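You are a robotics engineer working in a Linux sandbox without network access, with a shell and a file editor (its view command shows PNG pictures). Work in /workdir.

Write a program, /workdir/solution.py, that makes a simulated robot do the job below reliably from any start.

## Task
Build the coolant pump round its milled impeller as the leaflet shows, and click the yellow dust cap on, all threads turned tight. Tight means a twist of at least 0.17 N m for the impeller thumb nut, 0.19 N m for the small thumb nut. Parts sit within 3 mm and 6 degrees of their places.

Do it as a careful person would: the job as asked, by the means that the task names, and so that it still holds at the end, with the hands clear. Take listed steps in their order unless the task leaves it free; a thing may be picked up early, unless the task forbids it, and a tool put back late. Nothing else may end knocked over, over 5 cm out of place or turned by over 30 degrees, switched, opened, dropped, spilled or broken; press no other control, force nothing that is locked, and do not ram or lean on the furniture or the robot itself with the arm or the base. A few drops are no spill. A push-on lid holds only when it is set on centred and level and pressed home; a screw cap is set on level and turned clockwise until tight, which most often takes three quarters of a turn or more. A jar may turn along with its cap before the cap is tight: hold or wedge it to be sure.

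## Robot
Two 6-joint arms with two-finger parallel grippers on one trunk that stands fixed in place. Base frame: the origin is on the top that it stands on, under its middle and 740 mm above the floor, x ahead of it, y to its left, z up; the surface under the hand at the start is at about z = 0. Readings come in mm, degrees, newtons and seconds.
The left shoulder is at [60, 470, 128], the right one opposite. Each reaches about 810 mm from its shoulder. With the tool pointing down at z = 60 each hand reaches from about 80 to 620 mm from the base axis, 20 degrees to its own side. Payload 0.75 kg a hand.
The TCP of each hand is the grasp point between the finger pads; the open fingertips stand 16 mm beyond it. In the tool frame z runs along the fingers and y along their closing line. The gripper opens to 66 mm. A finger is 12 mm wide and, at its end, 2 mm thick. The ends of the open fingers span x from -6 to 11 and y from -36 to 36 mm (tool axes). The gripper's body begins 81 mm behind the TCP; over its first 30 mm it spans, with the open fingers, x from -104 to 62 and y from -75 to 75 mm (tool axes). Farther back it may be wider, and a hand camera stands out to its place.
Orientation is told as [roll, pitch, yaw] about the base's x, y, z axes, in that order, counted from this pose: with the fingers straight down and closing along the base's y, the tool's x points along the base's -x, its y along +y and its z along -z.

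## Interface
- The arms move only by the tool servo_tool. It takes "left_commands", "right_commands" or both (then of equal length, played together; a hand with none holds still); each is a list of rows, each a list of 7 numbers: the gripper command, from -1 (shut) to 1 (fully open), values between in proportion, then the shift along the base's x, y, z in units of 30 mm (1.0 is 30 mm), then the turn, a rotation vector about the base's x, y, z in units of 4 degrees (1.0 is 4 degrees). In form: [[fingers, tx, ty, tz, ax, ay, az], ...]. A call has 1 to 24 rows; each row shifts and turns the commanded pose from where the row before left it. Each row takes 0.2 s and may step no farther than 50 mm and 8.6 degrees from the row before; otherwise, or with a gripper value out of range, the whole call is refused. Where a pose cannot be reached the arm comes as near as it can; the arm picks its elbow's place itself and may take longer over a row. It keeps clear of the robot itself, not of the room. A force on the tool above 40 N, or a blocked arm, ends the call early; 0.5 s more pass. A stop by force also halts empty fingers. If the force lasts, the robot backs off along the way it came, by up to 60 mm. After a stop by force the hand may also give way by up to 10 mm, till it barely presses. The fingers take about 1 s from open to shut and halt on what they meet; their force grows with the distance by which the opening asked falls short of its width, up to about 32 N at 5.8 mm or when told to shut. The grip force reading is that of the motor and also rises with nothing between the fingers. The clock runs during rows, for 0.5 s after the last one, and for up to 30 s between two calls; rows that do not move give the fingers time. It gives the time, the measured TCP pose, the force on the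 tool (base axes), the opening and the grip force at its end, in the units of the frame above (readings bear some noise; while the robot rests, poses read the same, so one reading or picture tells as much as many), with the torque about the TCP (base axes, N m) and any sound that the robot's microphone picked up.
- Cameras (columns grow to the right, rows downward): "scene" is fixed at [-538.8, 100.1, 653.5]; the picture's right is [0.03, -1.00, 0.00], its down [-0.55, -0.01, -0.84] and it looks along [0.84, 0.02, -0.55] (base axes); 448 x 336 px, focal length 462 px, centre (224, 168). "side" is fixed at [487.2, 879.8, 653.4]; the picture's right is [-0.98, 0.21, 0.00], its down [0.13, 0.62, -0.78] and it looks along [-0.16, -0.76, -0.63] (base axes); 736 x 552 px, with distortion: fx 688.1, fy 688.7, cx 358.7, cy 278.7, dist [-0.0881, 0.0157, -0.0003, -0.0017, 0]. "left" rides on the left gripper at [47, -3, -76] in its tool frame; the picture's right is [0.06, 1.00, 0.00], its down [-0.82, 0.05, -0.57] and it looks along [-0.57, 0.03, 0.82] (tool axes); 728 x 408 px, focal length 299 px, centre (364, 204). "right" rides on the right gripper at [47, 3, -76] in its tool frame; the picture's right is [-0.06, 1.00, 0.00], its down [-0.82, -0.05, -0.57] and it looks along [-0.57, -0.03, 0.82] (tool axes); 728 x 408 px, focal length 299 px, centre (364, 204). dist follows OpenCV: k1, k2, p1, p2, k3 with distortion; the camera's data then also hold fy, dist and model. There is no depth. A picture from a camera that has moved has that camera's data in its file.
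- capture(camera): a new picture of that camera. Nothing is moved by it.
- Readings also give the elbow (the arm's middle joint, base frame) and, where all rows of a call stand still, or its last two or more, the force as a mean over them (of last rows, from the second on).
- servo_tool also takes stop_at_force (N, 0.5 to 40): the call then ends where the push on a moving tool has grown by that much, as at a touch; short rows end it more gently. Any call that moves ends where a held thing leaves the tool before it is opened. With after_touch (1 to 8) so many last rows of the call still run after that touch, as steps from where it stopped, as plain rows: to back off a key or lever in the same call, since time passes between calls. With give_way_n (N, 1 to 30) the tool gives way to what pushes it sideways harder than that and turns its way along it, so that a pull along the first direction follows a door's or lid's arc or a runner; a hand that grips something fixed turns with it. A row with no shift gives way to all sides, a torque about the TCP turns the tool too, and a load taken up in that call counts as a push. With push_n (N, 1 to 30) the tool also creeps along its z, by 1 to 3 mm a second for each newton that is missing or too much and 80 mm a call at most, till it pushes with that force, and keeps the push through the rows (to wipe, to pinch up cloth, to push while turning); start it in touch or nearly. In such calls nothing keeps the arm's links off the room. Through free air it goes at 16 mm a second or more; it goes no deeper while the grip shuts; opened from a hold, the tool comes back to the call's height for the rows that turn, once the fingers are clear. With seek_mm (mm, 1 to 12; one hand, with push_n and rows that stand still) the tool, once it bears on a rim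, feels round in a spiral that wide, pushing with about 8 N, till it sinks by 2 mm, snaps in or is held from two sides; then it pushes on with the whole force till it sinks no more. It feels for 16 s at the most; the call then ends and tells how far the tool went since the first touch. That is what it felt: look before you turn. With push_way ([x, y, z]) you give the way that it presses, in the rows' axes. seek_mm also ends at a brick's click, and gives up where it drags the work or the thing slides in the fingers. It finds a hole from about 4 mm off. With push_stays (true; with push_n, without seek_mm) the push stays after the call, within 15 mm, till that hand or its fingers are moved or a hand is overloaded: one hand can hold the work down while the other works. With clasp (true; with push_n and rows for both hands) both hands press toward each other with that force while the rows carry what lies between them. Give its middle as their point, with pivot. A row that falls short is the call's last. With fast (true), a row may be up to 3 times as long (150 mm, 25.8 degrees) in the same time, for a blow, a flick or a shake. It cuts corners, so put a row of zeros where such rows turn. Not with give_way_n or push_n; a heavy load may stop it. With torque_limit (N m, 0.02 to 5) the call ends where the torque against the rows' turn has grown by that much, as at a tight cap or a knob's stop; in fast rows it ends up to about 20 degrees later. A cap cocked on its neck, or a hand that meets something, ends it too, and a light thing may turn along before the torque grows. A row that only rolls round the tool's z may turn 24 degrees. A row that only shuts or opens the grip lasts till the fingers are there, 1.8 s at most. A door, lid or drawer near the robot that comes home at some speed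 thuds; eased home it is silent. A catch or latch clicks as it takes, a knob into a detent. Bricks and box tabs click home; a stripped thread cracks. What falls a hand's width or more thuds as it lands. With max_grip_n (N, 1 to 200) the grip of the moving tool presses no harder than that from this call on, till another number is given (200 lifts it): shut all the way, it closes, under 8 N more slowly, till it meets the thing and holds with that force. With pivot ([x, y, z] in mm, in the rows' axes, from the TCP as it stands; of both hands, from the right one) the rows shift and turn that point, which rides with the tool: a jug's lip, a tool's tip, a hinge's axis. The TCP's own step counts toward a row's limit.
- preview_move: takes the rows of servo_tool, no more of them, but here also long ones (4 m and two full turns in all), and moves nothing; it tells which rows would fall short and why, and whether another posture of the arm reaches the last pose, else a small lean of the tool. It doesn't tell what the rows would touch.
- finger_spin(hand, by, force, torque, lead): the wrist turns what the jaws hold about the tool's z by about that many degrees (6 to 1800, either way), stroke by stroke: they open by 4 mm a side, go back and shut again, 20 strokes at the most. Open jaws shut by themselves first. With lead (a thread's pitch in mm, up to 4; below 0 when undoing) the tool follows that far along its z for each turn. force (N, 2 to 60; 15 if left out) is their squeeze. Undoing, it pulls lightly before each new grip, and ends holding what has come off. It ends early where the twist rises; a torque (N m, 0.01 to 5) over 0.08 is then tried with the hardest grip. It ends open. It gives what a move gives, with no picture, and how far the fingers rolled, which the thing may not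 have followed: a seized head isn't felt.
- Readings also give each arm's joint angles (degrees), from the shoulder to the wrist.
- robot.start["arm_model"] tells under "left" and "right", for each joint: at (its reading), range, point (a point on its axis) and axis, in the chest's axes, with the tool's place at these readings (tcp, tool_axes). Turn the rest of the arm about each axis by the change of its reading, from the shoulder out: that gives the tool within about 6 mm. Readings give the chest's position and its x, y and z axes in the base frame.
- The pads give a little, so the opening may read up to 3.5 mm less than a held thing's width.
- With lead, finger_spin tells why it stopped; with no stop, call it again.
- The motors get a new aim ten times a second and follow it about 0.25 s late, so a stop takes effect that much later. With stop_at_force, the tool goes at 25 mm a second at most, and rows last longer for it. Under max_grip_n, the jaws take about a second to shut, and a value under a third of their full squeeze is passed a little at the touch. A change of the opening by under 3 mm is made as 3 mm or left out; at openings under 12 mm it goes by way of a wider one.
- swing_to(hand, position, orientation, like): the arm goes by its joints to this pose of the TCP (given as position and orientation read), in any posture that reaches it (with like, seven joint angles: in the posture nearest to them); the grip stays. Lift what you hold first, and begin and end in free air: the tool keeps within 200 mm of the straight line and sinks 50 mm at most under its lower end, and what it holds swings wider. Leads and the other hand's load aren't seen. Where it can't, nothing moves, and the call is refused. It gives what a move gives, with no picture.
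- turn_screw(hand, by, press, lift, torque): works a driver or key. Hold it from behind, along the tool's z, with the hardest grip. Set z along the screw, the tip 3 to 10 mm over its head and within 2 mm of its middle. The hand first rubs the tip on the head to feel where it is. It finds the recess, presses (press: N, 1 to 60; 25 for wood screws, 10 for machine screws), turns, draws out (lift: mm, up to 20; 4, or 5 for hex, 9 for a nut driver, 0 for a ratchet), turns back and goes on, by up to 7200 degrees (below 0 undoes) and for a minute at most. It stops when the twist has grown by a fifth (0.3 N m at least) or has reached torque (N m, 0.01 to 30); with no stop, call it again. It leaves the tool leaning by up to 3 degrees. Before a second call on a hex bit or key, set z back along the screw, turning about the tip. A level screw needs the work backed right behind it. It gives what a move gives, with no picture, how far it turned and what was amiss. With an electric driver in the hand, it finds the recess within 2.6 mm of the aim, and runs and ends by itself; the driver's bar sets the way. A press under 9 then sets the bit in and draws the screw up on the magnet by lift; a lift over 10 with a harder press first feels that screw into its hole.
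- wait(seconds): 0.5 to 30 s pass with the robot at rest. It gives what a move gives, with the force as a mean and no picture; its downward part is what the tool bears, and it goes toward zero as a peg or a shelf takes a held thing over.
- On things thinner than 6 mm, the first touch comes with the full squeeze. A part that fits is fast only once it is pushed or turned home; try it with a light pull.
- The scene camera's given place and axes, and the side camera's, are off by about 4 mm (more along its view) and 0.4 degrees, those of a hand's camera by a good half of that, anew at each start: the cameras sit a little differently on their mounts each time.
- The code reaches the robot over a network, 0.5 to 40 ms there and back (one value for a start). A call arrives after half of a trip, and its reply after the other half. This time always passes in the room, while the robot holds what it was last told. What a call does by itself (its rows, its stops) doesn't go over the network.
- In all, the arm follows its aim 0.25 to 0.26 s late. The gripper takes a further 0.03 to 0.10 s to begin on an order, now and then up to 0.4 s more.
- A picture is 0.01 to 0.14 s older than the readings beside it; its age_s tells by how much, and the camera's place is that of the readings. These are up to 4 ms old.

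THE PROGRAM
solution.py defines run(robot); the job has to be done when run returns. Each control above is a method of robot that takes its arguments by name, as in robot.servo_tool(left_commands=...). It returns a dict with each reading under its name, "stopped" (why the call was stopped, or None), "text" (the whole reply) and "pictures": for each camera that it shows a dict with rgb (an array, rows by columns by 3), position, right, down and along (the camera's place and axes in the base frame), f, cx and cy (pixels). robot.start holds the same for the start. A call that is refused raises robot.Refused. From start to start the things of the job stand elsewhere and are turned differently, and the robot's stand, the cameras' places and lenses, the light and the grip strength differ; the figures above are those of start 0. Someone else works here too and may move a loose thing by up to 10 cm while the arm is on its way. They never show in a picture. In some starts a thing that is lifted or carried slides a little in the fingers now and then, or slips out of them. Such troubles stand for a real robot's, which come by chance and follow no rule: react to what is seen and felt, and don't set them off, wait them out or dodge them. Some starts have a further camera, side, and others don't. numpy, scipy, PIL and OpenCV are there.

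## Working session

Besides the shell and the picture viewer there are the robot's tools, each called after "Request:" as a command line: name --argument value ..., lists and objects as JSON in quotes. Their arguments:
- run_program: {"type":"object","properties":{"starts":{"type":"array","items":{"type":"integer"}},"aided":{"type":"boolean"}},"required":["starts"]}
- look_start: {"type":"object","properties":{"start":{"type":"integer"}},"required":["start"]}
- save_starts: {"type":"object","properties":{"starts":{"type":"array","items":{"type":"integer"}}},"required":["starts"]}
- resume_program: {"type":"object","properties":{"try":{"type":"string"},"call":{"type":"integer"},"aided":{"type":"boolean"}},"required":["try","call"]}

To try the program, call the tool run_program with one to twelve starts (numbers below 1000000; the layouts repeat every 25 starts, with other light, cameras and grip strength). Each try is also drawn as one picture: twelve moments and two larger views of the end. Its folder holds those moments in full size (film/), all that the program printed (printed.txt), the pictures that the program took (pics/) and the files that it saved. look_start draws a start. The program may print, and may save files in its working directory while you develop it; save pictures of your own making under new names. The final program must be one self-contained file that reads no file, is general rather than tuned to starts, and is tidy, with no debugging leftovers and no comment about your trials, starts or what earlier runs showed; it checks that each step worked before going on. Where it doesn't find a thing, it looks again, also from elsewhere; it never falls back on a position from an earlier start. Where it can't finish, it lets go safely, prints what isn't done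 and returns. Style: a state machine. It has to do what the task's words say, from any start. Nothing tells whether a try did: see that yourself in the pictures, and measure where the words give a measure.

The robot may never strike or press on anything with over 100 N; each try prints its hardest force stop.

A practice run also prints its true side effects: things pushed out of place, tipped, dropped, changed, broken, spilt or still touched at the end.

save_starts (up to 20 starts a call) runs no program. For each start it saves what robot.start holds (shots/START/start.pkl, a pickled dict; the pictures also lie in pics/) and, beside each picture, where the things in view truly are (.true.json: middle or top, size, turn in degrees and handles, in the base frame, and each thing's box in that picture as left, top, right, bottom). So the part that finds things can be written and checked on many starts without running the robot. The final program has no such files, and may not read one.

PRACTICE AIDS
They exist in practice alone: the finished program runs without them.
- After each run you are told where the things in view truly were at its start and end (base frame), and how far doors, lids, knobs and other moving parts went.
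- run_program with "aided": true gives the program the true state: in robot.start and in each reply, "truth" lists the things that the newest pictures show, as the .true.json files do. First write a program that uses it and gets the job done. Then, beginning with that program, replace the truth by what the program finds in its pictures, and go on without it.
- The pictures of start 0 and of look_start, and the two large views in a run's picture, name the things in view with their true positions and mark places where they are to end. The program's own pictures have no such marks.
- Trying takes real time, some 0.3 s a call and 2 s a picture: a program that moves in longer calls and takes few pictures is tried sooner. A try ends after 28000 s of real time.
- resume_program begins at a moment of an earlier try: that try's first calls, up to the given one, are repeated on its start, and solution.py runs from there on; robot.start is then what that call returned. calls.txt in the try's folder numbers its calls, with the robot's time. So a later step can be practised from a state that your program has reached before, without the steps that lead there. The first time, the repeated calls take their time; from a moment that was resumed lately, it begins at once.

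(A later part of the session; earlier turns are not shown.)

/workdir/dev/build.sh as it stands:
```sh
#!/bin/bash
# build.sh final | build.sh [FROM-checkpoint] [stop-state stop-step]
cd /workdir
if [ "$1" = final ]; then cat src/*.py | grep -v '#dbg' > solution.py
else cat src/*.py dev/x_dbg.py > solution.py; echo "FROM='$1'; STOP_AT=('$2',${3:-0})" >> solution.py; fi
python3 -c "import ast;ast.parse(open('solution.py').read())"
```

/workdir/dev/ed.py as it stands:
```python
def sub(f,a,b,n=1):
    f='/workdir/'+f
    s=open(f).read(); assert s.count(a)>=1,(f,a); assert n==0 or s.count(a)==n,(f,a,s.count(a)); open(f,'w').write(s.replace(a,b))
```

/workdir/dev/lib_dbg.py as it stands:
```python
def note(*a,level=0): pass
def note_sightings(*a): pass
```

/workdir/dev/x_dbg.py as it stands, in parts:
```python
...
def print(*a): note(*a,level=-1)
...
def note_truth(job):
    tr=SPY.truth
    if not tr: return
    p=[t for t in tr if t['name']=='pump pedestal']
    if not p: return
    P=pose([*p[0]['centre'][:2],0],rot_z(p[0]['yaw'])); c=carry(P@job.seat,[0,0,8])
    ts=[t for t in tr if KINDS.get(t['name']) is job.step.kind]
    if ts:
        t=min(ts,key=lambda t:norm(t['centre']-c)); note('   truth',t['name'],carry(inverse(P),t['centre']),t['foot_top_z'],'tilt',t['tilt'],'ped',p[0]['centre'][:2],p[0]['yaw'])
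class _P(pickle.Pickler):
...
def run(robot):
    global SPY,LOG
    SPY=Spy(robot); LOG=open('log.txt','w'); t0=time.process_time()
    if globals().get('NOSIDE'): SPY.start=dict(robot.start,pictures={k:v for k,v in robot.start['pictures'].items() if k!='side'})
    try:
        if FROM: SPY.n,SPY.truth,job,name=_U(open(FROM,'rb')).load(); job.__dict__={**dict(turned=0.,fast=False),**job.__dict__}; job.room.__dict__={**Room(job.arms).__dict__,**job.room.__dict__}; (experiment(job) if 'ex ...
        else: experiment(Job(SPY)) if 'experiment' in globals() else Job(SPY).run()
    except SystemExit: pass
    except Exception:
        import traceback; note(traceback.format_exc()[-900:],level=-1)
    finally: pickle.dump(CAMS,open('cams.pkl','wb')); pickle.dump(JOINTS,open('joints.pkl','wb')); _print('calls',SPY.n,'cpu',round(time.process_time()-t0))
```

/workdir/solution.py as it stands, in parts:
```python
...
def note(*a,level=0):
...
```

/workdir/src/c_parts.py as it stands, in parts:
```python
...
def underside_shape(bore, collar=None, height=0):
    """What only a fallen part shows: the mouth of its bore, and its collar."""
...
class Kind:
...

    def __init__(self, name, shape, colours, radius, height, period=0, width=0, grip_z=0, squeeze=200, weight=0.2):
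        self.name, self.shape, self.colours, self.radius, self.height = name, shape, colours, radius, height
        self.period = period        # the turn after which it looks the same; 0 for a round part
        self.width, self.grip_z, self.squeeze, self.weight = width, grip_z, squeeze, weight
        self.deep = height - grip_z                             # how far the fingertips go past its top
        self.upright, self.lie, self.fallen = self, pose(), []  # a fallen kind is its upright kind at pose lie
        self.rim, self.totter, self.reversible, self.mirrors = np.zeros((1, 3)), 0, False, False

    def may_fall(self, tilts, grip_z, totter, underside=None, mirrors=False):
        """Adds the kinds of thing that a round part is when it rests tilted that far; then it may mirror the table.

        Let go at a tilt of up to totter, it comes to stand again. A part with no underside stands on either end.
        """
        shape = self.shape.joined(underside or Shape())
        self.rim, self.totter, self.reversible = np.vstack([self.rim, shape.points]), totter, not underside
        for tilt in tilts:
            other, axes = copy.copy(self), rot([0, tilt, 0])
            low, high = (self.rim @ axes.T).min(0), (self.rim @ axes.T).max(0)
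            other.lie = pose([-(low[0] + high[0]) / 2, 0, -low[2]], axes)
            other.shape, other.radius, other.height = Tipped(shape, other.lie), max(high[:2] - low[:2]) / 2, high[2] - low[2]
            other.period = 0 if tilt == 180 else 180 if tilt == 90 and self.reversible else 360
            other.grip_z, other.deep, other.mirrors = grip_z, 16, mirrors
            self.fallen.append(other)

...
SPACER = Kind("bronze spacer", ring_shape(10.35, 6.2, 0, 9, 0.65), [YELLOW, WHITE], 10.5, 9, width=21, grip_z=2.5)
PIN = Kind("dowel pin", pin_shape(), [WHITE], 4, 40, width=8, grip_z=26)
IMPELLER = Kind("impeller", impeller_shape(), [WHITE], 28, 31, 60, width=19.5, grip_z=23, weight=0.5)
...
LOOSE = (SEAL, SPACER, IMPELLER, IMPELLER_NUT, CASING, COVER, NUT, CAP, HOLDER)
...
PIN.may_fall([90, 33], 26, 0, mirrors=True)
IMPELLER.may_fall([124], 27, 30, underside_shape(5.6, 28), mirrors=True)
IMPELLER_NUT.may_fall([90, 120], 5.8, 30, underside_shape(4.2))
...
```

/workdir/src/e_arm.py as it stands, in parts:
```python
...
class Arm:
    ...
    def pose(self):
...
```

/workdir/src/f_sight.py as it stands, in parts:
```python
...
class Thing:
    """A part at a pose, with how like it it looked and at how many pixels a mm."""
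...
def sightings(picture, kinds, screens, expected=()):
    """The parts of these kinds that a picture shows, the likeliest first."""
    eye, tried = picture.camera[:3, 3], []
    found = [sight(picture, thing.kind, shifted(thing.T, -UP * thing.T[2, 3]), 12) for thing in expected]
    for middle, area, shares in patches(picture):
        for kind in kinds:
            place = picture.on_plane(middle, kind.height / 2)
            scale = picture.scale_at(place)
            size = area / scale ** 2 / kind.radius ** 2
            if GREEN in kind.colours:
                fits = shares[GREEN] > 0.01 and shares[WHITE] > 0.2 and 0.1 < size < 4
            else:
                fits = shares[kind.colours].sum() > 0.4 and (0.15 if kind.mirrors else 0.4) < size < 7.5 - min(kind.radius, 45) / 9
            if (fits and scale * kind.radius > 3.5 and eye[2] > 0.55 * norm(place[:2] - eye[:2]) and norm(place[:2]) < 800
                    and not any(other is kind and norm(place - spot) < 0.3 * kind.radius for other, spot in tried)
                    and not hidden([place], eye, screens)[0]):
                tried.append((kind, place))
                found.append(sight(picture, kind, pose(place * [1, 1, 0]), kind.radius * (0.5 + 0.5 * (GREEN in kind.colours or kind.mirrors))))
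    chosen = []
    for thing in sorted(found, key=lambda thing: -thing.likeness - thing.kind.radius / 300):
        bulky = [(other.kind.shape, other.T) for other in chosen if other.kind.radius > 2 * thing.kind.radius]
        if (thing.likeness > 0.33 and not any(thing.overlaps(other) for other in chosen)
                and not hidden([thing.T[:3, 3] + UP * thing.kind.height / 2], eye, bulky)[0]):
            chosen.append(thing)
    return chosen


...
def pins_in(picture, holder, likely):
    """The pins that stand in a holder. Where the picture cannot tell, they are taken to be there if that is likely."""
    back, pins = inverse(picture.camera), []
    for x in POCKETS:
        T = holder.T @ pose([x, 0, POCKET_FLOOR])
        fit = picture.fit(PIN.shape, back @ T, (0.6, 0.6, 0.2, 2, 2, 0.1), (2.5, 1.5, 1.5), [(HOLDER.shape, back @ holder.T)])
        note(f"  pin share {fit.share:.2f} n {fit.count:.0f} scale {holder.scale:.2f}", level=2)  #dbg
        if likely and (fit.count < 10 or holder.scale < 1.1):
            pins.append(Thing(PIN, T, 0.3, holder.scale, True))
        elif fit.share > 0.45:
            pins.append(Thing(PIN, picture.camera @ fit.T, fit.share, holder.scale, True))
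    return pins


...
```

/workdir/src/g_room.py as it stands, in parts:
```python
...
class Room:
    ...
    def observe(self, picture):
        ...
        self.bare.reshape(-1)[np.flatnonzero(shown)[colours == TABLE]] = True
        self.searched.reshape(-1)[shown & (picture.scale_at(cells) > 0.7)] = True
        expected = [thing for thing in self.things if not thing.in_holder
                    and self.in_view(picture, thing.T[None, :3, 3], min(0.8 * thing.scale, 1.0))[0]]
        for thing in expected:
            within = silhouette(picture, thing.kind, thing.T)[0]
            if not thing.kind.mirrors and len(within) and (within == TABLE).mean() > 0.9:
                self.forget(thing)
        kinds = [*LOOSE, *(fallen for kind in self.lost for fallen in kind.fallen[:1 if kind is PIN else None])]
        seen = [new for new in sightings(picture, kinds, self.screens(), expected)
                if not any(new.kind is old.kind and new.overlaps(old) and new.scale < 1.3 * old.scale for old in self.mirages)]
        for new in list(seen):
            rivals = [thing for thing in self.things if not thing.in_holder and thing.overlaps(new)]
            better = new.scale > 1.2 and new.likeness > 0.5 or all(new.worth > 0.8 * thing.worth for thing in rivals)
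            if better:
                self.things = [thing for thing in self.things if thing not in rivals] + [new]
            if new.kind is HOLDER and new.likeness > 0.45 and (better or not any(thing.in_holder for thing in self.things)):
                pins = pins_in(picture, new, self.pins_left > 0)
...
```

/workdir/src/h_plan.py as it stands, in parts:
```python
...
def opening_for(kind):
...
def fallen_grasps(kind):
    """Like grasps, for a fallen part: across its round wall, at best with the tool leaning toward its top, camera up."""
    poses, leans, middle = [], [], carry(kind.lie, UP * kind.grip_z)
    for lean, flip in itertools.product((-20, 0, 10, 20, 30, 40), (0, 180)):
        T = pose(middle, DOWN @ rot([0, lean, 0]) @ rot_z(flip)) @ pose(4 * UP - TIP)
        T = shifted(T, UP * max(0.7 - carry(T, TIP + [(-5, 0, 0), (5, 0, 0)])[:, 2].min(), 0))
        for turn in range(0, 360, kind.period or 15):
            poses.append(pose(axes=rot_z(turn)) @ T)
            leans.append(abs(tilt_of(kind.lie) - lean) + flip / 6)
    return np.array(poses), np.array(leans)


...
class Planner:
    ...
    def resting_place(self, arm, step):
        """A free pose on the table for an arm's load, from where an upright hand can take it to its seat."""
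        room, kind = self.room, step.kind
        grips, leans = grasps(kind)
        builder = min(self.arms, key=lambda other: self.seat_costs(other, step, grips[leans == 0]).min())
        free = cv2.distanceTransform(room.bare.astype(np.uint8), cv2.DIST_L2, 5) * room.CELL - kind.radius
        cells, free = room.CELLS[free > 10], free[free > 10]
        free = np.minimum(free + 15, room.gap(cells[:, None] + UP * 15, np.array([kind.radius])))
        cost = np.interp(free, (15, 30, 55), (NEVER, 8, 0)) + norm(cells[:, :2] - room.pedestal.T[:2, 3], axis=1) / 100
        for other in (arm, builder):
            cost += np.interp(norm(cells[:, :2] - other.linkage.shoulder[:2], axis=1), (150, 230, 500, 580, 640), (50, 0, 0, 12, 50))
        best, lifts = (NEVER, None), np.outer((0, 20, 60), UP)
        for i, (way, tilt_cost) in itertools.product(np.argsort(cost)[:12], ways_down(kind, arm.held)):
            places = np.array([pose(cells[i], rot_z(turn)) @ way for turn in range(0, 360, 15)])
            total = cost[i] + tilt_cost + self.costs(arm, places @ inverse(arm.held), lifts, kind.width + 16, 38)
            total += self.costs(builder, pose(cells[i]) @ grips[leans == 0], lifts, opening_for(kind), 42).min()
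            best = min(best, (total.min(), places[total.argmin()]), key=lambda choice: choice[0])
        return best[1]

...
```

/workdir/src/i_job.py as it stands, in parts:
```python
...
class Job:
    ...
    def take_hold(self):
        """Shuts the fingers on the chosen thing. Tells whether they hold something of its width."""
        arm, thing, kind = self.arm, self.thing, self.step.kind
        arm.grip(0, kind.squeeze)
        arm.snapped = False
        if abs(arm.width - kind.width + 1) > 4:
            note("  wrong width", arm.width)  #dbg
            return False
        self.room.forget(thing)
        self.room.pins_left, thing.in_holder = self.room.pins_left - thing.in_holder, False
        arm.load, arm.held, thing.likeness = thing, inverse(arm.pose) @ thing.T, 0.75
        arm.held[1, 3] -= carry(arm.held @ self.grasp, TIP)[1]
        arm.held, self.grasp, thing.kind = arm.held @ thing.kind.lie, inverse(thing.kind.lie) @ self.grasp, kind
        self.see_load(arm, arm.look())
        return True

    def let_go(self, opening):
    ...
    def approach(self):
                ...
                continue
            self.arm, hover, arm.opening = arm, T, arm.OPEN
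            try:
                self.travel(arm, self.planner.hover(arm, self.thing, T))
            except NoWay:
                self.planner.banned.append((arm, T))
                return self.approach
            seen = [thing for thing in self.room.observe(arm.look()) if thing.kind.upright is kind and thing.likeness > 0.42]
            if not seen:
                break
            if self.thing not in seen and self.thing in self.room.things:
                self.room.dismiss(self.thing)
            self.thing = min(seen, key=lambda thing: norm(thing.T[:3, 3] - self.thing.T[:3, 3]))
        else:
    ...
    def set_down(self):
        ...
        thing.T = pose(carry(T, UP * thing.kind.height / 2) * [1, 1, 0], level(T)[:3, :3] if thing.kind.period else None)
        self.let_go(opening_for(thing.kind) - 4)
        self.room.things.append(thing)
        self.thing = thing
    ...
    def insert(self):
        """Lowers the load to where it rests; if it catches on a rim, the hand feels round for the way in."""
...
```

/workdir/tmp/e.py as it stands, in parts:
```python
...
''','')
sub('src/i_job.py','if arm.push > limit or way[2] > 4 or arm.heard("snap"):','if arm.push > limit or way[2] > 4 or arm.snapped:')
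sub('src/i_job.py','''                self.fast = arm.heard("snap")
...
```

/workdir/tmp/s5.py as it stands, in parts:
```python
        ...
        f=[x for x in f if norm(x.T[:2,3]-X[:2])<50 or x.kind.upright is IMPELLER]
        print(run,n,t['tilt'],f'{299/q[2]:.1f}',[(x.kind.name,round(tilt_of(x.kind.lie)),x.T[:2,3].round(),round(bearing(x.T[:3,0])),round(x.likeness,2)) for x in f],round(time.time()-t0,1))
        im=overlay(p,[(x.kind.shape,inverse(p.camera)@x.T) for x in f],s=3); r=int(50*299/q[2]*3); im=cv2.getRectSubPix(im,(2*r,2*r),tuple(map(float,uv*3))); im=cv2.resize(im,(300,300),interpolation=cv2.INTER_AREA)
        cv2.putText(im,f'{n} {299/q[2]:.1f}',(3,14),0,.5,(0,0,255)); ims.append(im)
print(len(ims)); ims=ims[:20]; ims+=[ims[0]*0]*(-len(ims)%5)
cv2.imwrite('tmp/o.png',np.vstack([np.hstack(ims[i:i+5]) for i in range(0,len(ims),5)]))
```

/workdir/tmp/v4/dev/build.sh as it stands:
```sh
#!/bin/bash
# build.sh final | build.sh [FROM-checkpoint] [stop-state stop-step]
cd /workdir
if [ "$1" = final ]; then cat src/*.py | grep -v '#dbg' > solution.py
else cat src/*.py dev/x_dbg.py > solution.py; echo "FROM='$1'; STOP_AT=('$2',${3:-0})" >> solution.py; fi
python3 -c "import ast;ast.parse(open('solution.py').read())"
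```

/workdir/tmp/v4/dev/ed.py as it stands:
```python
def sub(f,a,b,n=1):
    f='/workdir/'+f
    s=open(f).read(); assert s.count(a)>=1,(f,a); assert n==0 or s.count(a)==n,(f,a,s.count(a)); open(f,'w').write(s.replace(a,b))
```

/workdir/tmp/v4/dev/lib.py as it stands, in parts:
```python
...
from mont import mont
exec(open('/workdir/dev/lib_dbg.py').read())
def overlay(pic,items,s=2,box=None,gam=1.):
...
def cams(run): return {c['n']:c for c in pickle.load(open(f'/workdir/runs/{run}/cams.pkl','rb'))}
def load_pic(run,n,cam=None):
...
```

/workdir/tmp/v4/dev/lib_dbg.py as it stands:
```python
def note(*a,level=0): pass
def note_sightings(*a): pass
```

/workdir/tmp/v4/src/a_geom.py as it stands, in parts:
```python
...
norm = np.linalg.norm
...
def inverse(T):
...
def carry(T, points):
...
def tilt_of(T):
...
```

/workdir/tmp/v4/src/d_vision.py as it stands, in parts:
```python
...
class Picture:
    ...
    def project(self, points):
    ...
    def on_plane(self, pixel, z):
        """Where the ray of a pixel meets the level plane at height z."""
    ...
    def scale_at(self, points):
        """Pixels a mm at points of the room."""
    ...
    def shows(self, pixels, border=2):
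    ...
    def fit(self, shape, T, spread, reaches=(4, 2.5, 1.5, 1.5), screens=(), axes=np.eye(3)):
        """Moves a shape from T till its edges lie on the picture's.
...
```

```bash
cd /workdir; tar czf bak/v7.tgz src dev; cat > tmp/e1.py <<'E'
import sys; sys.path.insert(0,'/workdir/dev')
from ed import sub
sub('src/c_parts.py','''        self.rim, self.totter, self.reversible, self.mirrors = np.zeros((1, 3)), 0, False, False
''','''        self.rim, self.totter, self.reversible = np.zeros((1, 3)), 0, False
        self.mirrors = mirrors                                  # whether it may take on the table's colour
''')
sub('src/c_parts.py','''    def __init__(self, name, shape, colours, radius, height, period=0, width=0, grip_z=0, squeeze=200, weight=0.2):
''','''    def __init__(self, name, shape, colours, radius, height, period=0, width=0, grip_z=0, squeeze=200, weight=0.2,
                 mirrors=False):
''')
sub('src/c_parts.py','''4, 40, width=8, grip_z=26)''','''4, 40, width=8, grip_z=26, mirrors=True)''')
sub('src/f_sight.py','''        if likely and (fit.count < 10 or holder.scale < 1.1):
            pins.append(Thing(PIN, T, 0.3, holder.scale, True))
''','''        if fit.count < 10 or holder.scale < 1.1:
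            pins += [Thing(PIN, T, 0.3, holder.scale, True)] * likely
''')
sub('src/f_sight.py','''            scale = picture.scale_at(place)
            size = area / scale ** 2 / kind.radius ** 2
''','''            scale, radius = picture.scale_at(place), max(kind.radius, kind.height / 2)
            size = area / scale ** 2 / radius ** 2
''')
sub('src/f_sight.py','''< size < 7.5 - min(kind.radius, 45) / 9
            if (fits and scale * kind.radius > 3.5''','''< size < 7.5 - min(radius, 45) / 9
            if (fits and scale * radius > 3.5''')
sub('src/f_sight.py','''pose(place * [1, 1, 0]), kind.radius * (0.5''','''pose(place * [1, 1, 0]), radius * (0.5''')
sub('src/g_room.py','''        kinds = [*LOOSE, *(fallen for kind in self.lost for fallen in kind.fallen[:1 if kind is PIN else None])]
''','''        kinds = [*LOOSE, *(way for kind in self.lost for way in ([PIN, PIN.fallen[0]] if kind is PIN else kind.fallen))]
''')
E
python3 tmp/e1.py
cat > tmp/s6.py <<'E'
import sys,re,os; sys.path.insert(0,'/workdir/dev')
from lib import *
ims=[]
for run,n0 in [('034_start501',295),('034_start508',287),('034_start509',335),('034_start509',298)]:
    C=cams(run); k=0
    for n,c in C.items():
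        if n<n0: continue
        ts=[t for t in c['truth'] or [] if t['name']=='dowel pin' and t['foot_top_z'][0]<1.5]
        if not ts: continue
        t=ts[0]; X=np.array(t['centre'],float); q=carry(inverse(c['camera']),X)
        if q[2]<60 or q[2]>500: continue
        p,_=load_pic(run,n); uv=p.project(q)
        if not p.shows(uv[None],30)[0]: continue
        k+=1
        if k>5: break
        t0=time.time(); f=sightings(p,[*LOOSE,PIN,PIN.fallen[0]],[])
        f=[x for x in f if norm(x.T[:2,3]-X[:2])<40 or x.kind.upright is PIN]
        print(run,n,t['tilt'],X[:2],f'{299/q[2]:.1f}',[(x.kind.name,round(tilt_of(x.kind.lie)),x.T[:2,3].round(),round(x.likeness,2)) for x in f],round(time.time()-t0,1))
        im=overlay(p,[(x.kind.shape,inverse(p.camera)@x.T) for x in f],s=3); r=int(50*299/q[2]*3); im=cv2.getRectSubPix(im,(2*r,2*r),tuple(map(float,uv*3))); im=cv2.resize(im,(300,300),interpolation=cv2.INTER_AREA)
        cv2.putText(im,f'{n} {299/q[2]:.1f}',(3,14),0,.5,(0,0,255)); ims.append(im)
print(len(ims)); ims=ims[:20]; ims+=[ims[0]*0]*(-len(ims)%5)
cv2.imwrite('tmp/o.png',np.vstack([np.hstack(ims[i:i+5]) for i in range(0,len(ims),5)]))
E
python3 tmp/s6.py
```

```text
034_start501 301 180 [163.  -2.] 1.6 [] 0.9
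034_start508 293 0 [163. -13.] 1.5 [] 0.9
034_start508 304 0 [163. -13.] 0.9 [] 0.8
034_start508 310 0 [163. -13.] 0.8 [('dowel pin', 90, array([158., -10.]), np.float64(0.67)), ('dowel pin', 90, array([161., 281.]), np.float64(0.39))] 1.3
034_start508 314 0 [163. -13.] 1.7 [('dowel pin', 90, array([169., -16.]), np.float64(0.37))] 0.6
034_start508 322 0 [163. -13.] 1.1 [] 1.2
034_start509 337 0 [144. 175.] 1.5 [] 0.9
034_start509 303 90 [ 94. -66.] 1.4 [('dowel pin', 90, array([ 89., -61.]), np.float64(0.52))] 0.8
034_start509 307 90 [ 94. -66.] 1.6 [('dowel pin', 90, array([ 90., -62.]), np.float64(0.55))] 1.1
034_start509 312 90 [ 94. -66.] 2.4 [('dowel pin', 90, array([ 90., -62.]), np.float64(0.63))] 0.6
034_start509 337 0 [144. 175.] 1.5 [] 1.0
11
```

View /workdir/tmp/o.png

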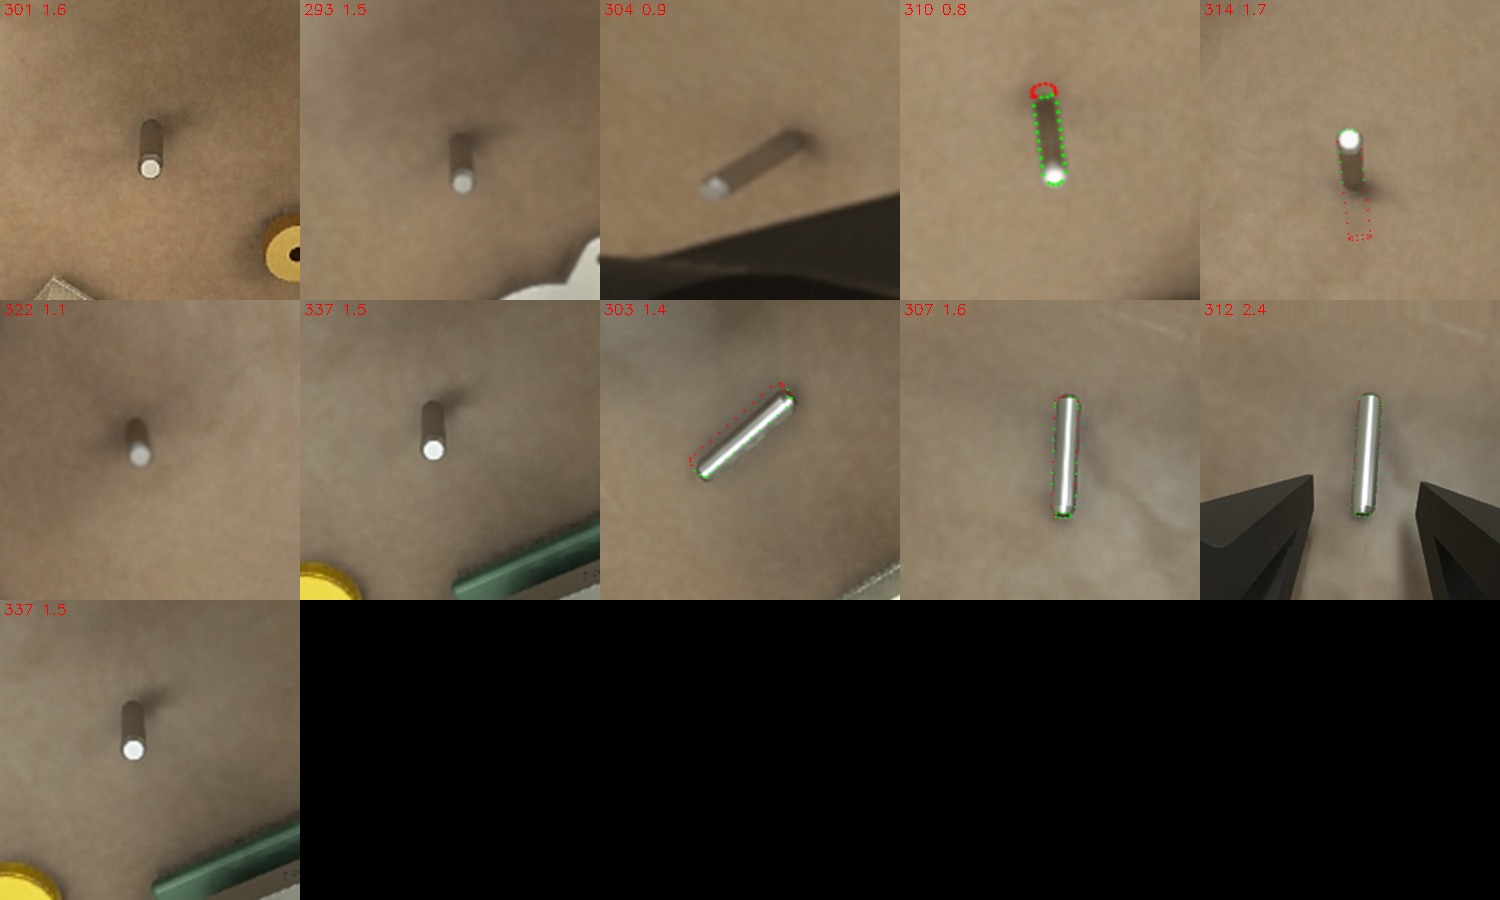

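```bash
cd /workdir; cat > tmp/e1.py <<'E'
import sys; sys.path.insert(0,'/workdir/dev')
from ed import sub
sub('src/f_sight.py','''            place = picture.on_plane(middle, kind.height / 2)
            scale, radius = picture.scale_at(place), max(kind.radius, kind.height / 2)
            size = area / scale ** 2 / radius ** 2
''','''            place = picture.on_plane(middle, kind.height / (1 if kind is PIN else 2))   # a pin shows only by its top
            scale, radius = picture.scale_at(place), kind.radius
            size = area / scale ** 2 / radius ** 2
''')
E
python3 tmp/e1.py; python3 tmp/s6.py
```

```text
034_start501 301 180 [163.  -2.] 1.6 [('dowel pin', 0, array([163.,  -1.]), np.float64(0.79))] 1.1
034_start508 293 0 [163. -13.] 1.5 [('dowel pin', 0, array([168., -15.]), np.float64(0.61))] 1.0
034_start508 304 0 [163. -13.] 0.9 [('dowel pin', 0, array([167., -12.]), np.float64(0.58))] 0.8
034_start508 310 0 [163. -13.] 0.8 [('dowel pin', 90, array([158., -10.]), np.float64(0.67)), ('dowel pin', 90, array([161., 281.]), np.float64(0.39))] 1.4
034_start508 314 0 [163. -13.] 1.7 [('dowel pin', 0, array([167., -15.]), np.float64(0.82))] 0.7
034_start508 322 0 [163. -13.] 1.1 [('dowel pin', 0, array([168., -15.]), np.float64(0.64))] 1.2
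034_start509 337 0 [144. 175.] 1.5 [('dowel pin', 0, array([136., 180.]), np.float64(0.79))] 1.0
034_start509 303 90 [ 94. -66.] 1.4 [('dowel pin', 90, array([ 89., -61.]), np.float64(0.52))] 0.8
034_start509 307 90 [ 94. -66.] 1.6 [('dowel pin', 90, array([ 90., -62.]), np.float64(0.55))] 1.0
034_start509 312 90 [ 94. -66.] 2.4 [('dowel pin', 90, array([ 90., -62.]), np.float64(0.63))] 0.5
034_start509 337 0 [144. 175.] 1.5 [('dowel pin', 0, array([136., 180.]), np.float64(0.79))] 0.9
11
```

```bash
cd /workdir; cat > tmp/e1.py <<'E'
import sys; sys.path.insert(0,'/workdir/dev')
from ed import sub
sub('src/f_sight.py','''            scale, radius = picture.scale_at(place), kind.radius
            size = area / scale ** 2 / radius ** 2
''','''            scale = picture.scale_at(place)
            size = area / scale ** 2 / kind.radius ** 2
''')
sub('src/f_sight.py','''< size < 7.5 - min(radius, 45) / 9
            if (fits and scale * radius > 3.5''','''< size < 7.5 - min(kind.radius, 45) / 9
            if (fits and scale * kind.radius > 3.5''')
sub('src/f_sight.py','''pose(place * [1, 1, 0]), radius * (0.5''','''pose(place * [1, 1, 0]), kind.radius * (0.5''')
sub('dev/x_dbg.py','''job.room.__dict__={''','''[a.__dict__.setdefault('snapped',False) for a in job.arms]; job.room.__dict__={''')
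E
python3 tmp/e1.py; W=170 dev/lg 033_start409 0 | grep -n -B3 -A6 -i "slipped"; ls runs/033_start409/ck_3*; grep -c . runs/033_start409/calls.txt
```

```text
89-[326]  plan left lean 0 direct True cost 3 [  2.9   0.  129.2  -4.7  46.9  26.4] [347.7 483.6  -1.2]
90-[330] == pick impeller t=0
91-[342]   stopped: stopped in row 1 (left hand): the held thing left the tool; the commanded pose is now the measured one
92:[342] Trouble: the impeller has slipped out of the fingers
93-[342] == recover impeller t=334
94-[345] == carry_on impeller t=338
95-[345] == find impeller t=338
96-[345] == search impeller t=338
97-[348] == find impeller t=0
98-[348] == approach impeller t=0
--
101-[369] == align impeller t=0
102-[371] SOUND ['heard: thud']
103-[371]   stopped: stopped in row 13 (left hand): the held thing left the tool; the commanded pose is now the measured one
104:[371] Trouble: the impeller has slipped out of the fingers
105-[371] == recover impeller t=365
106-[374] == carry_on impeller t=368
107-[374] == check impeller t=368
108-[375]  CHECK impeller share 0.12 n 66 [-0.1  0.1 -0.1 -0.2 -0.1 -0.1] seat 0.12 others 0.09
109-[378]  CHECK impeller share 0.16 n 72 [-0.2 -0.3 30.4 -0.1 -0.8  0.1] seat 0.06 others 0.16
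110-[381]  CHECK impeller share 0.10 n 59 [-0.4 -0.5 -0.3  0.7 -0.5 -0. ] seat 0.10 others 0.19
runs/033_start409/ck_303.pkl
runs/033_start409/ck_315.pkl
runs/033_start409/ck_325.pkl
runs/033_start409/ck_326.pkl
runs/033_start409/ck_330.pkl
runs/033_start409/ck_342.pkl
runs/033_start409/ck_356.pkl
runs/033_start409/ck_369.pkl
runs/033_start409/ck_371.pkl
runs/033_start409/ck_374.pkl
854
```

```bash
cd /workdir; dev/build.sh /workdir/runs/033_start409/ck_371.pkl next_step 5; echo "NOSIDE=True" >> solution.py; tail -3 solution.py
```

```text
    finally: pickle.dump(CAMS,open('cams.pkl','wb')); pickle.dump(JOINTS,open('joints.pkl','wb')); _print('calls',SPY.n,'cpu',round(time.process_time()-t0))
FROM='/workdir/runs/033_start409/ck_371.pkl'; STOP_AT=('next_step',5)
NOSIDE=True
```

Request:
resume_program --try "033_start409" --call 371 --aided true

```text
start 409: the program ran to its end; ended at 485 s after 114 calls; force stops 0; side effects: none; picture: runs/035_start409/film.png
truly, at the start (base frame, mm): shaft seal middle [502.0, 465.0, 5.0], turned 77.0 degrees; bronze spacer middle [264.0, 401.0, 5.0], turned -66.0 degrees; milled impeller middle [365.0, 480.0, 16.0], turned -174.0 degrees; dowel pin middle [198.0, -75.0, 24.0], turned -126.0 degrees; dowel pin middle [169.0, -115.0, 24.0], turned -126.0 degrees; pump casing middle [415.0, 213.0, 20.0], turned 47.0 degrees; inlet cover middle [154.0, -261.0, 19.0], turned 146.0 degrees; impeller thumb nut middle [592.0, 230.0, 11.0], turned -113.0 degrees; dust cap middle [120.0, 82.0, 7.0], turned -142.0 degrees; small thumb nut middle [225.0, 242.0, 8.0], turned 62.0 degrees; small thumb nut middle [166.0, -10.0, 8.0], turned 27.0 degrees; small thumb nut middle [-131.0, -21.0, 8.0], turned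 -32.0 degrees; leaflet middle [471.0, -145.0, 133.0], turned -136.0 degrees; dowel holder middle [184.0, -95.0, 10.0], turned -126.0 degrees; pump pedestal middle [276.0, 120.0, 51.0], turned -135.0 degrees
truly, at the end (base frame, mm): shaft seal middle [276.0, 120.0, 45.0], turned 15.0 degrees; bronze spacer middle [276.0, 120.0, 54.0], turned -110.0 degrees; milled impeller middle [246.0, 310.0, 17.0], turned -138.0 degrees; dowel pin middle [239.0, 157.0, 46.0], turned -121.0 degrees; dowel pin middle [326.0, 134.0, 46.0], turned -106.0 degrees; pump casing middle [415.0, 213.0, 20.0], turned 47.0 degrees; inlet cover middle [154.0, -261.0, 19.0], turned 146.0 degrees; impeller thumb nut middle [592.0, 230.0, 11.0], turned -113.0 degrees; dust cap middle [120.0, 82.0, 7.0], turned -142.0 degrees; small thumb nut middle [225.0, 242.0, 8.0], turned 62.0 degrees; small thumb nut middle [166.0, -10.0, 8.0], turned 27.0 degrees; small thumb nut middle [-131.0, -21.0, 8.0], turned -32.0 degrees; pump pedestal middle [276.0, 120.0, 51.0], turned -135.0 degrees; dowel holder middle [184.0, -94.0, 10.0], turned -126.0 degrees; leaflet middle [471.0, -145.0, 133.0], turned -136.0 degrees
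[481] Giving up: finding the impeller has failed 6 times
[485] Not done: impeller, impeller thumb nut, casing, inlet cover, small thumb nut, small thumb nut, small thumb nut, dust cap
calls 485 cpu 15
```

```bash
cd /workdir; W=200 dev/lg 035_start409 1 | head -70
```

```text
[371] == recover impeller t=365
[374] == carry_on impeller t=368
[374] == check impeller t=368
[375]   pedestal True share 0.75 n 104 [-0.  -0.2  0.6 -0.  -0.  -0. ]
[375]  CHECK impeller share 0.16 n 65 [ 0.2  0.4 -0.2 -0.6  0.1 -0.2] seat 0.16 others 0.12
[378]   pedestal True share 0.73 n 170 [ 0.3  0.4  0.4  0.  -0.   0. ]
[378]  CHECK impeller share 0.12 n 61 [ 0.   0.4 -0.5 -0.5  0.1  0.1] seat 0.12 others 0.15
[381]   pedestal True share 0.72 n 161 [ 1.  -0.1  0.3 -0.2 -0.1 -0.1]
[381]  CHECK impeller share 0.07 n 57 [ 0.3  0.5  0.4 -0.7  0.  -0.2] seat 0.07 others 0.16
[385]   pedestal True share 0.80 n 166 [-0.1  0.2 -0.2  0.  -0.2 -0.1]
[385]  CHECK impeller share 0.09 n 61 [ 0.   0.2 -0.2 -0.2 -0.1 -0.1] seat 0.09 others 0.14
[385] == find impeller t=0
[385] == search impeller t=0
[391]   sees casing-casing 406,220 0.82/0.7, dust-cap 114,86 0.88/1.1, small-nut 215,248 0.74/1.0, small-nut 161,-5 0.72/0.9, impeller-impeller124 232,318 0.58/1.0, impeller-nut 583,242 0.60/0.6
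[391] == find impeller t=0
[391] == approach impeller t=0
[391]  plan left lean 10 direct False cost 260 [ -37.6  -17.7  153.    -9.    31.  -163.8] [231.9 317.7  -1.5]
[395]   sees impeller-impeller124 232,318 0.55/1.8
[395]  plan left lean 10 direct False cost 256 [ -37.6  -17.7  153.    -9.    31.  -164.1] [232.  318.   -1.4]
[396] == pick impeller t=0
[400]   spot share 0.54 [ 0.3  0.1  0.3 -0.  -0.3 -0.3]
[404]   at grasp [-0.  -0.3 -0.2 -0.9  0.2  0.3]
[405]   wrong width 25.10
[407] == approach impeller t=403
[407]  plan left lean 10 direct False cost 260 [ -37.5  -17.8  153.    -9.1   31.1 -163.6] [231.8 318.2  -1.1]
[410]   sees impeller-impeller124 235,316 0.58/1.7
[410]  plan left lean 10 direct False cost 252 [ -35.7  -16.7  152.1  -11.2   31.4 -154.3] [234.6 316.2  -1.3]
[411] == pick impeller t=0
[415]   spot share 0.52 [ 0.3  0.3  0.1  0.  -0.2  0. ]
[419]   at grasp [-0.9  0.2 -0.  -1.1  0.4  0.5]
[420]   wrong width 24.80
[422] == approach impeller t=416
[422]  plan left lean 10 direct False cost 255 [ -35.8  -16.8  152.1  -11.2   31.5 -154.4] [234.2 316.2  -1.1]
[425]   sees impeller-impeller124 236,314 0.54/1.7
[425]  plan left lean 10 direct False cost 245 [ -34.3  -15.7  151.3  -13.2   31.9 -145.1] [235.7 314.2  -1.6]
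[426] == pick impeller t=0
[430]   spot share 0.51 [ 0.4  0.1  0.5 -0.  -0.2  0. ]
[434]   at grasp [-0.  -0.1  0.4 -0.8  0.1  0.8]
[435]   wrong width 25.10
[437] == approach impeller t=429
[437]  plan left lean 10 direct False cost 248 [ -34.3  -15.9  151.3  -13.2   32.1 -145.1] [235.4 314.5  -1. ]
[440]   sees impeller-impeller124 237,312 0.55/1.7
[440]  plan left lean 20 direct False cost 219 [ -25.7  -17.9  156.   -33.3   26.6 -113.3] [236.9 312.1  -1.1]
[441]   preview left hand would fall short: row 2 (row 2: the arm would meet the robot's body; short by 13.0 mm and 0.0 degrees; another posture of the arm reaches the last pose)
[441]  plan left lean -40 direct False cost 261 [ -7.7 -15.5 164.7 -81.3  32.4 128.2] [236.9 312.1  -1.1]
[445]   sees 
[445] == find impeller t=0
[445] == search impeller t=0
[451]   sees casing-casing 405,221 0.82/0.7, dust-cap 114,86 0.90/1.1, small-nut 215,248 0.76/1.0, small-nut 161,-5 0.76/0.9, impeller-impeller124 237,312 0.62/1.0, impeller-nut 582,242 0.62/0.6
[451] == find impeller t=0
[451] == approach impeller t=0
[451]  plan left lean -40 direct False cost 263 [ -7.5 -15.  164.6 -81.5  32.5 129. ] [237.2 312.   -2. ]
[454]   sees 
[454] == find impeller t=0
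[454] == search impeller t=0
[460]   sees casing-casing 406,220 0.82/0.7, dust-cap 114,85 0.89/1.1, small-nut 215,247 0.73/1.0, small-nut 161,-5 0.72/0.9, impeller-impeller124 237,312 0.61/1.0, impeller-nut 583,242 0.59/0.6
[460] == find impeller t=0
[460] == approach impeller t=0
[460]  plan left lean -40 direct False cost 263 [ -7.7 -15.  164.7 -81.8  32.4 129. ] [237.3 311.8  -2.1]
[463]   sees 
[463] == find impeller t=0
[463] == search impeller t=0
[469]   sees casing-casing 406,220 0.83/0.7, dust-cap 114,85 0.88/1.1, small-nut 161,-5 0.76/0.9, small-nut 215,247 0.76/1.0, impeller-impeller124 237,312 0.64/1.0, impeller-nut 583,242 0.62/0.6
[469] == find impeller t=0
[469] == approach impeller t=0
[469]  plan left lean -40 direct False cost 262 [ -7.6 -14.9 164.5 -81.4  32.6 128.9] [237.3 311.7  -1.8]
[472]   sees 
[472] == find impeller t=0
[472] == search impeller t=0
[478]   sees casing-casing 406,220 0.82/0.7, dust-cap 114,85 0.88/1.1, small-nut 215,247 0.75/1.0, small-nut 161,-5 0.73/0.9, impeller-impeller124 237,312 0.62/1.0, impeller-nut 583,241 0.61/0.6
```

```bash
cd /workdir; for d in runs/0{1,2,3}*; do [ -f $d/log.txt ] || continue; grep -q "DROP" $d/log.txt && continue; grep -B4 "slipped out" $d/log.txt | grep -E "==|stopped|slipped|SOUND" | cut -c1-110 | sed "s|^|$(basename $d) |"; done | head -80
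```

```text
019_start103 0 [245]   stopped: stopped in row 7 (left hand): the held thing left the tool; the commanded pose is now the m
019_start103 -1 [245] Trouble: the impeller thumb nut has slipped out of the fingers
020_start214 0 [282] == align impeller thumb nut t=0
020_start214 0 [283]   stopped: stopped in row 5 (right hand): the held thing left the tool; the commanded pose is now the 
020_start214 -1 [283] Trouble: the impeller thumb nut has slipped out of the fingers
020_start217 0 [269]   stopped: stopped in row 4 (left hand): the held thing left the tool; the commanded pose is now the m
020_start217 -1 [269] Trouble: the impeller thumb nut has slipped out of the fingers
020_start217 0 [377]   stopped: stopped in row 3 (left hand): the held thing left the tool; the commanded pose is now the m
020_start217 -1 [377] Trouble: the casing has slipped out of the fingers
025_start217 0 [269]   stopped: stopped in row 3 (left hand): the held thing left the tool; the commanded pose is now the m
025_start217 -1 [269] Trouble: the impeller thumb nut has slipped out of the fingers
026_start320 0 [106]   stopped: stopped in row 4 (left hand): the held thing left the tool; the commanded pose is now the m
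026_start320 -1 [106] Trouble: the bronze spacer has slipped out of the fingers
026_start320 0 [730]   stopped: stopped in row 4 (left hand): the held thing left the tool; the commanded pose is now the m
026_start320 -1 [730] Trouble: the small thumb nut has slipped out of the fingers
026_start321 0 [456]   stopped: stopped in row 4 (right hand): the held thing left the tool; the commanded pose is now the 
026_start321 -1 [456] Trouble: the inlet cover has slipped out of the fingers
033_start401 0 [542] SOUND ['heard: thud']
033_start401 0 [542]   stopped: stopped in row 6 (left hand): the held thing left the tool; the commanded pose is now the m
033_start401 -1 [542] Trouble: the small thumb nut has slipped out of the fingers
033_start409 0 [342]   stopped: stopped in row 1 (left hand): the held thing left the tool; the commanded pose is now the m
033_start409 -1 [342] Trouble: the impeller has slipped out of the fingers
033_start409 0 [371] SOUND ['heard: thud']
033_start409 0 [371]   stopped: stopped in row 13 (left hand): the held thing left the tool; the commanded pose is now the 
033_start409 -1 [371] Trouble: the impeller has slipped out of the fingers
```

```bash
cd /workdir; cat > tmp/s7.py <<'E'
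import sys,re,os; sys.path.insert(0,'/workdir/dev')
from lib import *
ims=[]
for n in (395,400,410,440,445):
    p,c=load_pic('035_start409',n); ims.append(cv2.resize(p.rgb[:,:,::-1],None,fx=.9,fy=.9))
ims.append(ims[0]*0)
cv2.imwrite('tmp/o.png',np.vstack([np.hstack(ims[i:i+2]) for i in range(0,6,2)]))
E
python3 tmp/s7.py
```

```text
(no output)
```

View /workdir/tmp/o.png

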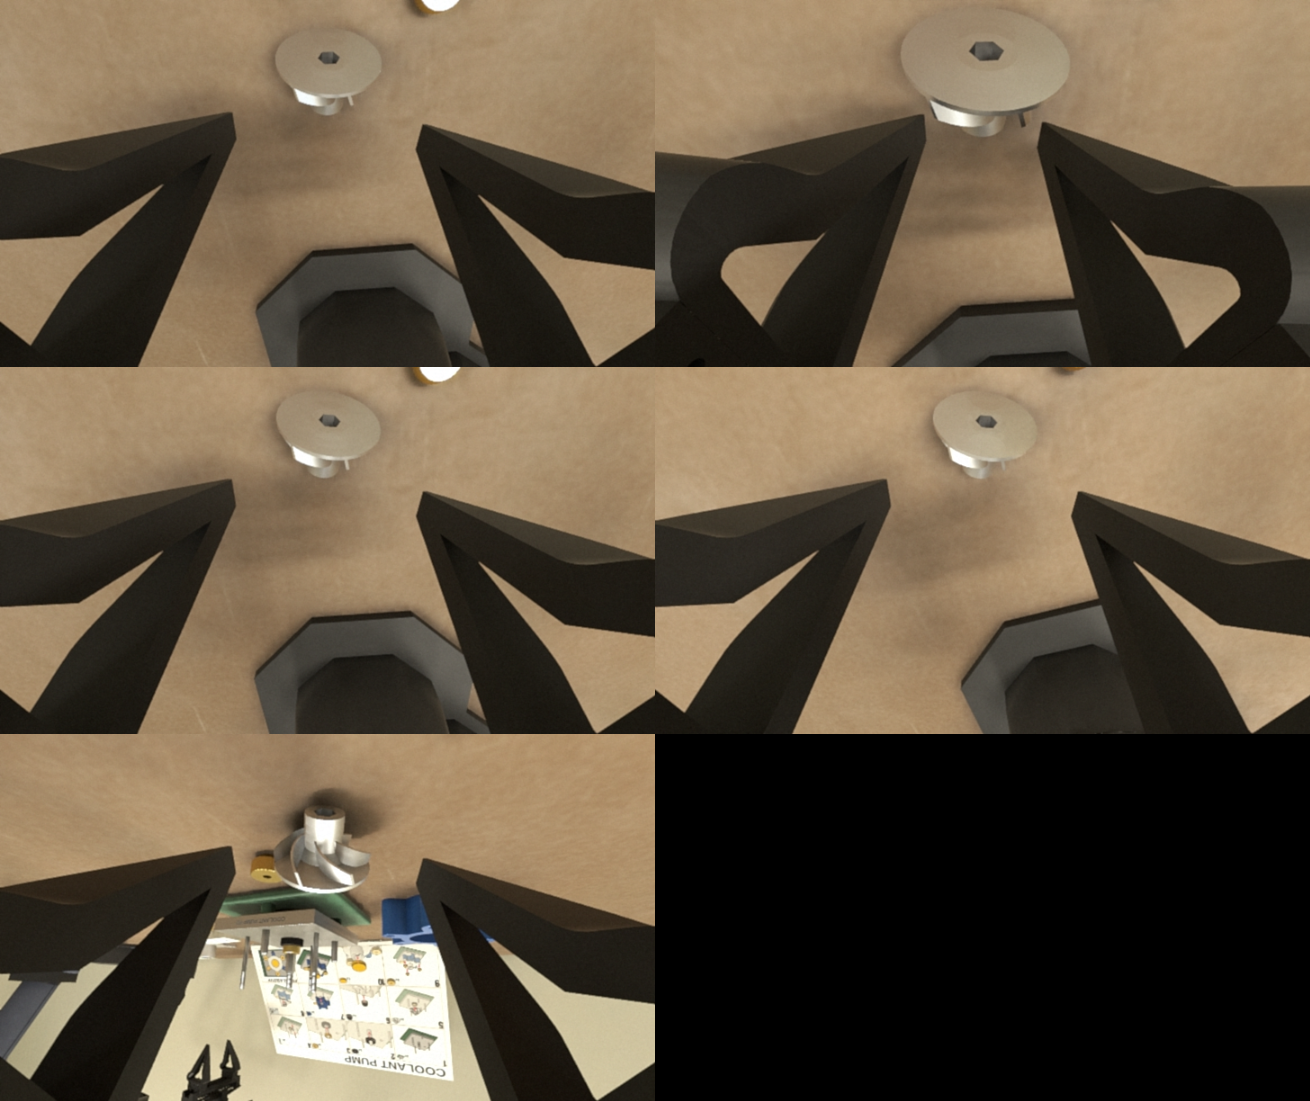

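```bash
cd /workdir; cat > tmp/e1.py <<'E'
import sys; sys.path.insert(0,'/workdir/dev')
from ed import sub
sub('src/c_parts.py','''    def may_fall(self, tilts, grip_z, totter, underside=None, mirrors=False):
''','''    def may_fall(self, tilts, grip_z, totter, underside=None, mirrors=False, width=None):
''')
sub('src/c_parts.py','''            other.grip_z, other.deep, other.mirrors = grip_z, 16, mirrors
''','''            other.grip_z, other.deep, other.mirrors, other.width = grip_z, 16, mirrors, width or self.width
''')
sub('src/c_parts.py','''IMPELLER.may_fall([124], 27, 30, underside_shape(5.6, 28), mirrors=True)''','''IMPELLER.may_fall([124], 2, 50, underside_shape(5.6, 28), mirrors=True, width=56)''')
sub('src/h_plan.py','''    for lean, flip in itertools.product((-20, 0, 10, 20, 30, 40), (0, 180)):
''','''    for lean, flip in [*itertools.product((-20, 0, 10, 20), (0, 180)), (30, 0), (40, 0)]:
''')
sub('src/h_plan.py','''lifts, kind.width + 16, 38)''','''lifts, arm.width + 17, 38)''')
sub('src/i_job.py','''        if abs(arm.width - kind.width + 1) > 4:
            note("  wrong''','''        if abs(arm.width - thing.kind.width + 1) > 4:
            note("  wrong''')
sub('src/i_job.py','''        self.let_go(opening_for(thing.kind) - 4)
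''','''        self.let_go(arm.width + 18)
''')
sub('src/i_job.py','''            if not seen:
                break
''','''            if not seen:
                self.planner.banned.append((arm, T))
                break
''')
E
python3 tmp/e1.py;  dev/build.sh /workdir/runs/033_start409/ck_371.pkl next_step 5; echo "NOSIDE=True" >> solution.py
```

```text
(no output)
```

Request:
resume_program --try "033_start409" --call 371 --aided true

```text
start 409: the program ran to its end; ended at 369 s after 7 calls; force stops 0; side effects: none; picture: runs/036_start409/film.png
truly, at the start (base frame, mm): shaft seal middle [502.0, 465.0, 5.0], turned 77.0 degrees; bronze spacer middle [264.0, 401.0, 5.0], turned -66.0 degrees; milled impeller middle [365.0, 480.0, 16.0], turned -174.0 degrees; dowel pin middle [198.0, -75.0, 24.0], turned -126.0 degrees; dowel pin middle [169.0, -115.0, 24.0], turned -126.0 degrees; pump casing middle [415.0, 213.0, 20.0], turned 47.0 degrees; inlet cover middle [154.0, -261.0, 19.0], turned 146.0 degrees; impeller thumb nut middle [592.0, 230.0, 11.0], turned -113.0 degrees; dust cap middle [120.0, 82.0, 7.0], turned -142.0 degrees; small thumb nut middle [225.0, 242.0, 8.0], turned 62.0 degrees; small thumb nut middle [166.0, -10.0, 8.0], turned 27.0 degrees; small thumb nut middle [-131.0, -21.0, 8.0], turned -32.0 degrees; leaflet middle [471.0, -145.0, 133.0], turned -136.0 degrees; dowel holder middle [184.0, -95.0, 10.0], turned -126.0 degrees; pump pedestal middle [276.0, 120.0, 51.0], turned -135.0 degrees
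truly, at the end (base frame, mm): milled impeller middle [276.0, 120.0, 73.0], turned 165.0 degrees; dowel pin middle [239.0, 157.0, 46.0], turned -121.0 degrees; dowel pin middle [326.0, 134.0, 46.0], turned -106.0 degrees; pump casing middle [415.0, 213.0, 20.0], turned 47.0 degrees; inlet cover middle [154.0, -261.0, 19.0], turned 146.0 degrees; impeller thumb nut middle [592.0, 230.0, 11.0], turned -113.0 degrees; dust cap middle [120.0, 82.0, 7.0], turned -142.0 degrees; small thumb nut middle [225.0, 242.0, 8.0], turned 62.0 degrees; small thumb nut middle [166.0, -10.0, 8.0], turned 27.0 degrees; small thumb nut middle [-131.0, -21.0, 8.0], turned -32.0 degrees; pump pedestal middle [276.0, 120.0, 51.0], turned -135.0 degrees; dowel holder middle [184.0, -94.0, 10.0], turned -126.0 degrees; leaflet middle [471.0, -145.0, 133.0], turned -136.0 degrees
calls 378 cpu 1
```

```bash
cd /workdir; W=200 dev/lg $(ls runs | tail -1) 1 | sed -n 12,80p
```

```text
(no output)
```

```bash
cd /workdir; ls runs | tail -3; cat runs/036_start409/log.txt | cut -c1-220; tail -12 runs/036_start409/calls.txt | cut -c1-200; sed -n 366,380p runs/035_start409/calls.txt | cut -c1-200
```

```text
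034_start523
035_start409
036_start409
0 [371] == recover impeller t=365
0 [374] == carry_on impeller t=368
0 [374] == check impeller t=368
1 [375]   pedestal True share 0.50 n 117 [-0.1 -0.1 -0.1 -0.3  0.  -0.2]
0 [375]  CHECK impeller share 0.13 n 65 [-0.4  0.2 -0.3 -0.  -0.   0.1] seat 0.13 others 0.19
3 [375]   route gap 72 ends [82.1 72.1]
1 [378]   pedestal True share 0.75 n 170 [ 0.6 -0.4  0.5 -0.   0.   0.1]
0 [378]  CHECK impeller share 0.76 n 61 [-0.3  0.5  0.1  0.3  0.2  0. ] seat 0.76 others 0.30
0 [378]    truth milled impeller [ 0.  0. 73.] [58.0, 89.0] tilt 0 ped [276.0, 120.0] -135.00
0 [378] == next_step impeller thumb nut t=0
367 357.3 s servo_tool
368 358.6 s servo_tool
369 358.7 s capture
370 361.2 s preview_move
371 364.8 s servo_tool
372 365.5 s servo_tool
373 366.2 s swing_to
374 367.5 s servo_tool
375 367.5 s capture
376 367.9 s preview_move
377 369.2 s servo_tool
378 369.3 s capture
366 356.2 s capture
367 357.3 s servo_tool
368 358.6 s servo_tool
369 358.7 s capture
370 361.2 s preview_move
371 364.9 s servo_tool
372 365.9 s servo_tool
373 366.6 s swing_to
374 367.5 s servo_tool
375 367.5 s capture
376 367.9 s preview_move
377 369.3 s servo_tool
378 369.3 s capture
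379 369.6 s preview_move
380 372.4 s servo_tool
```

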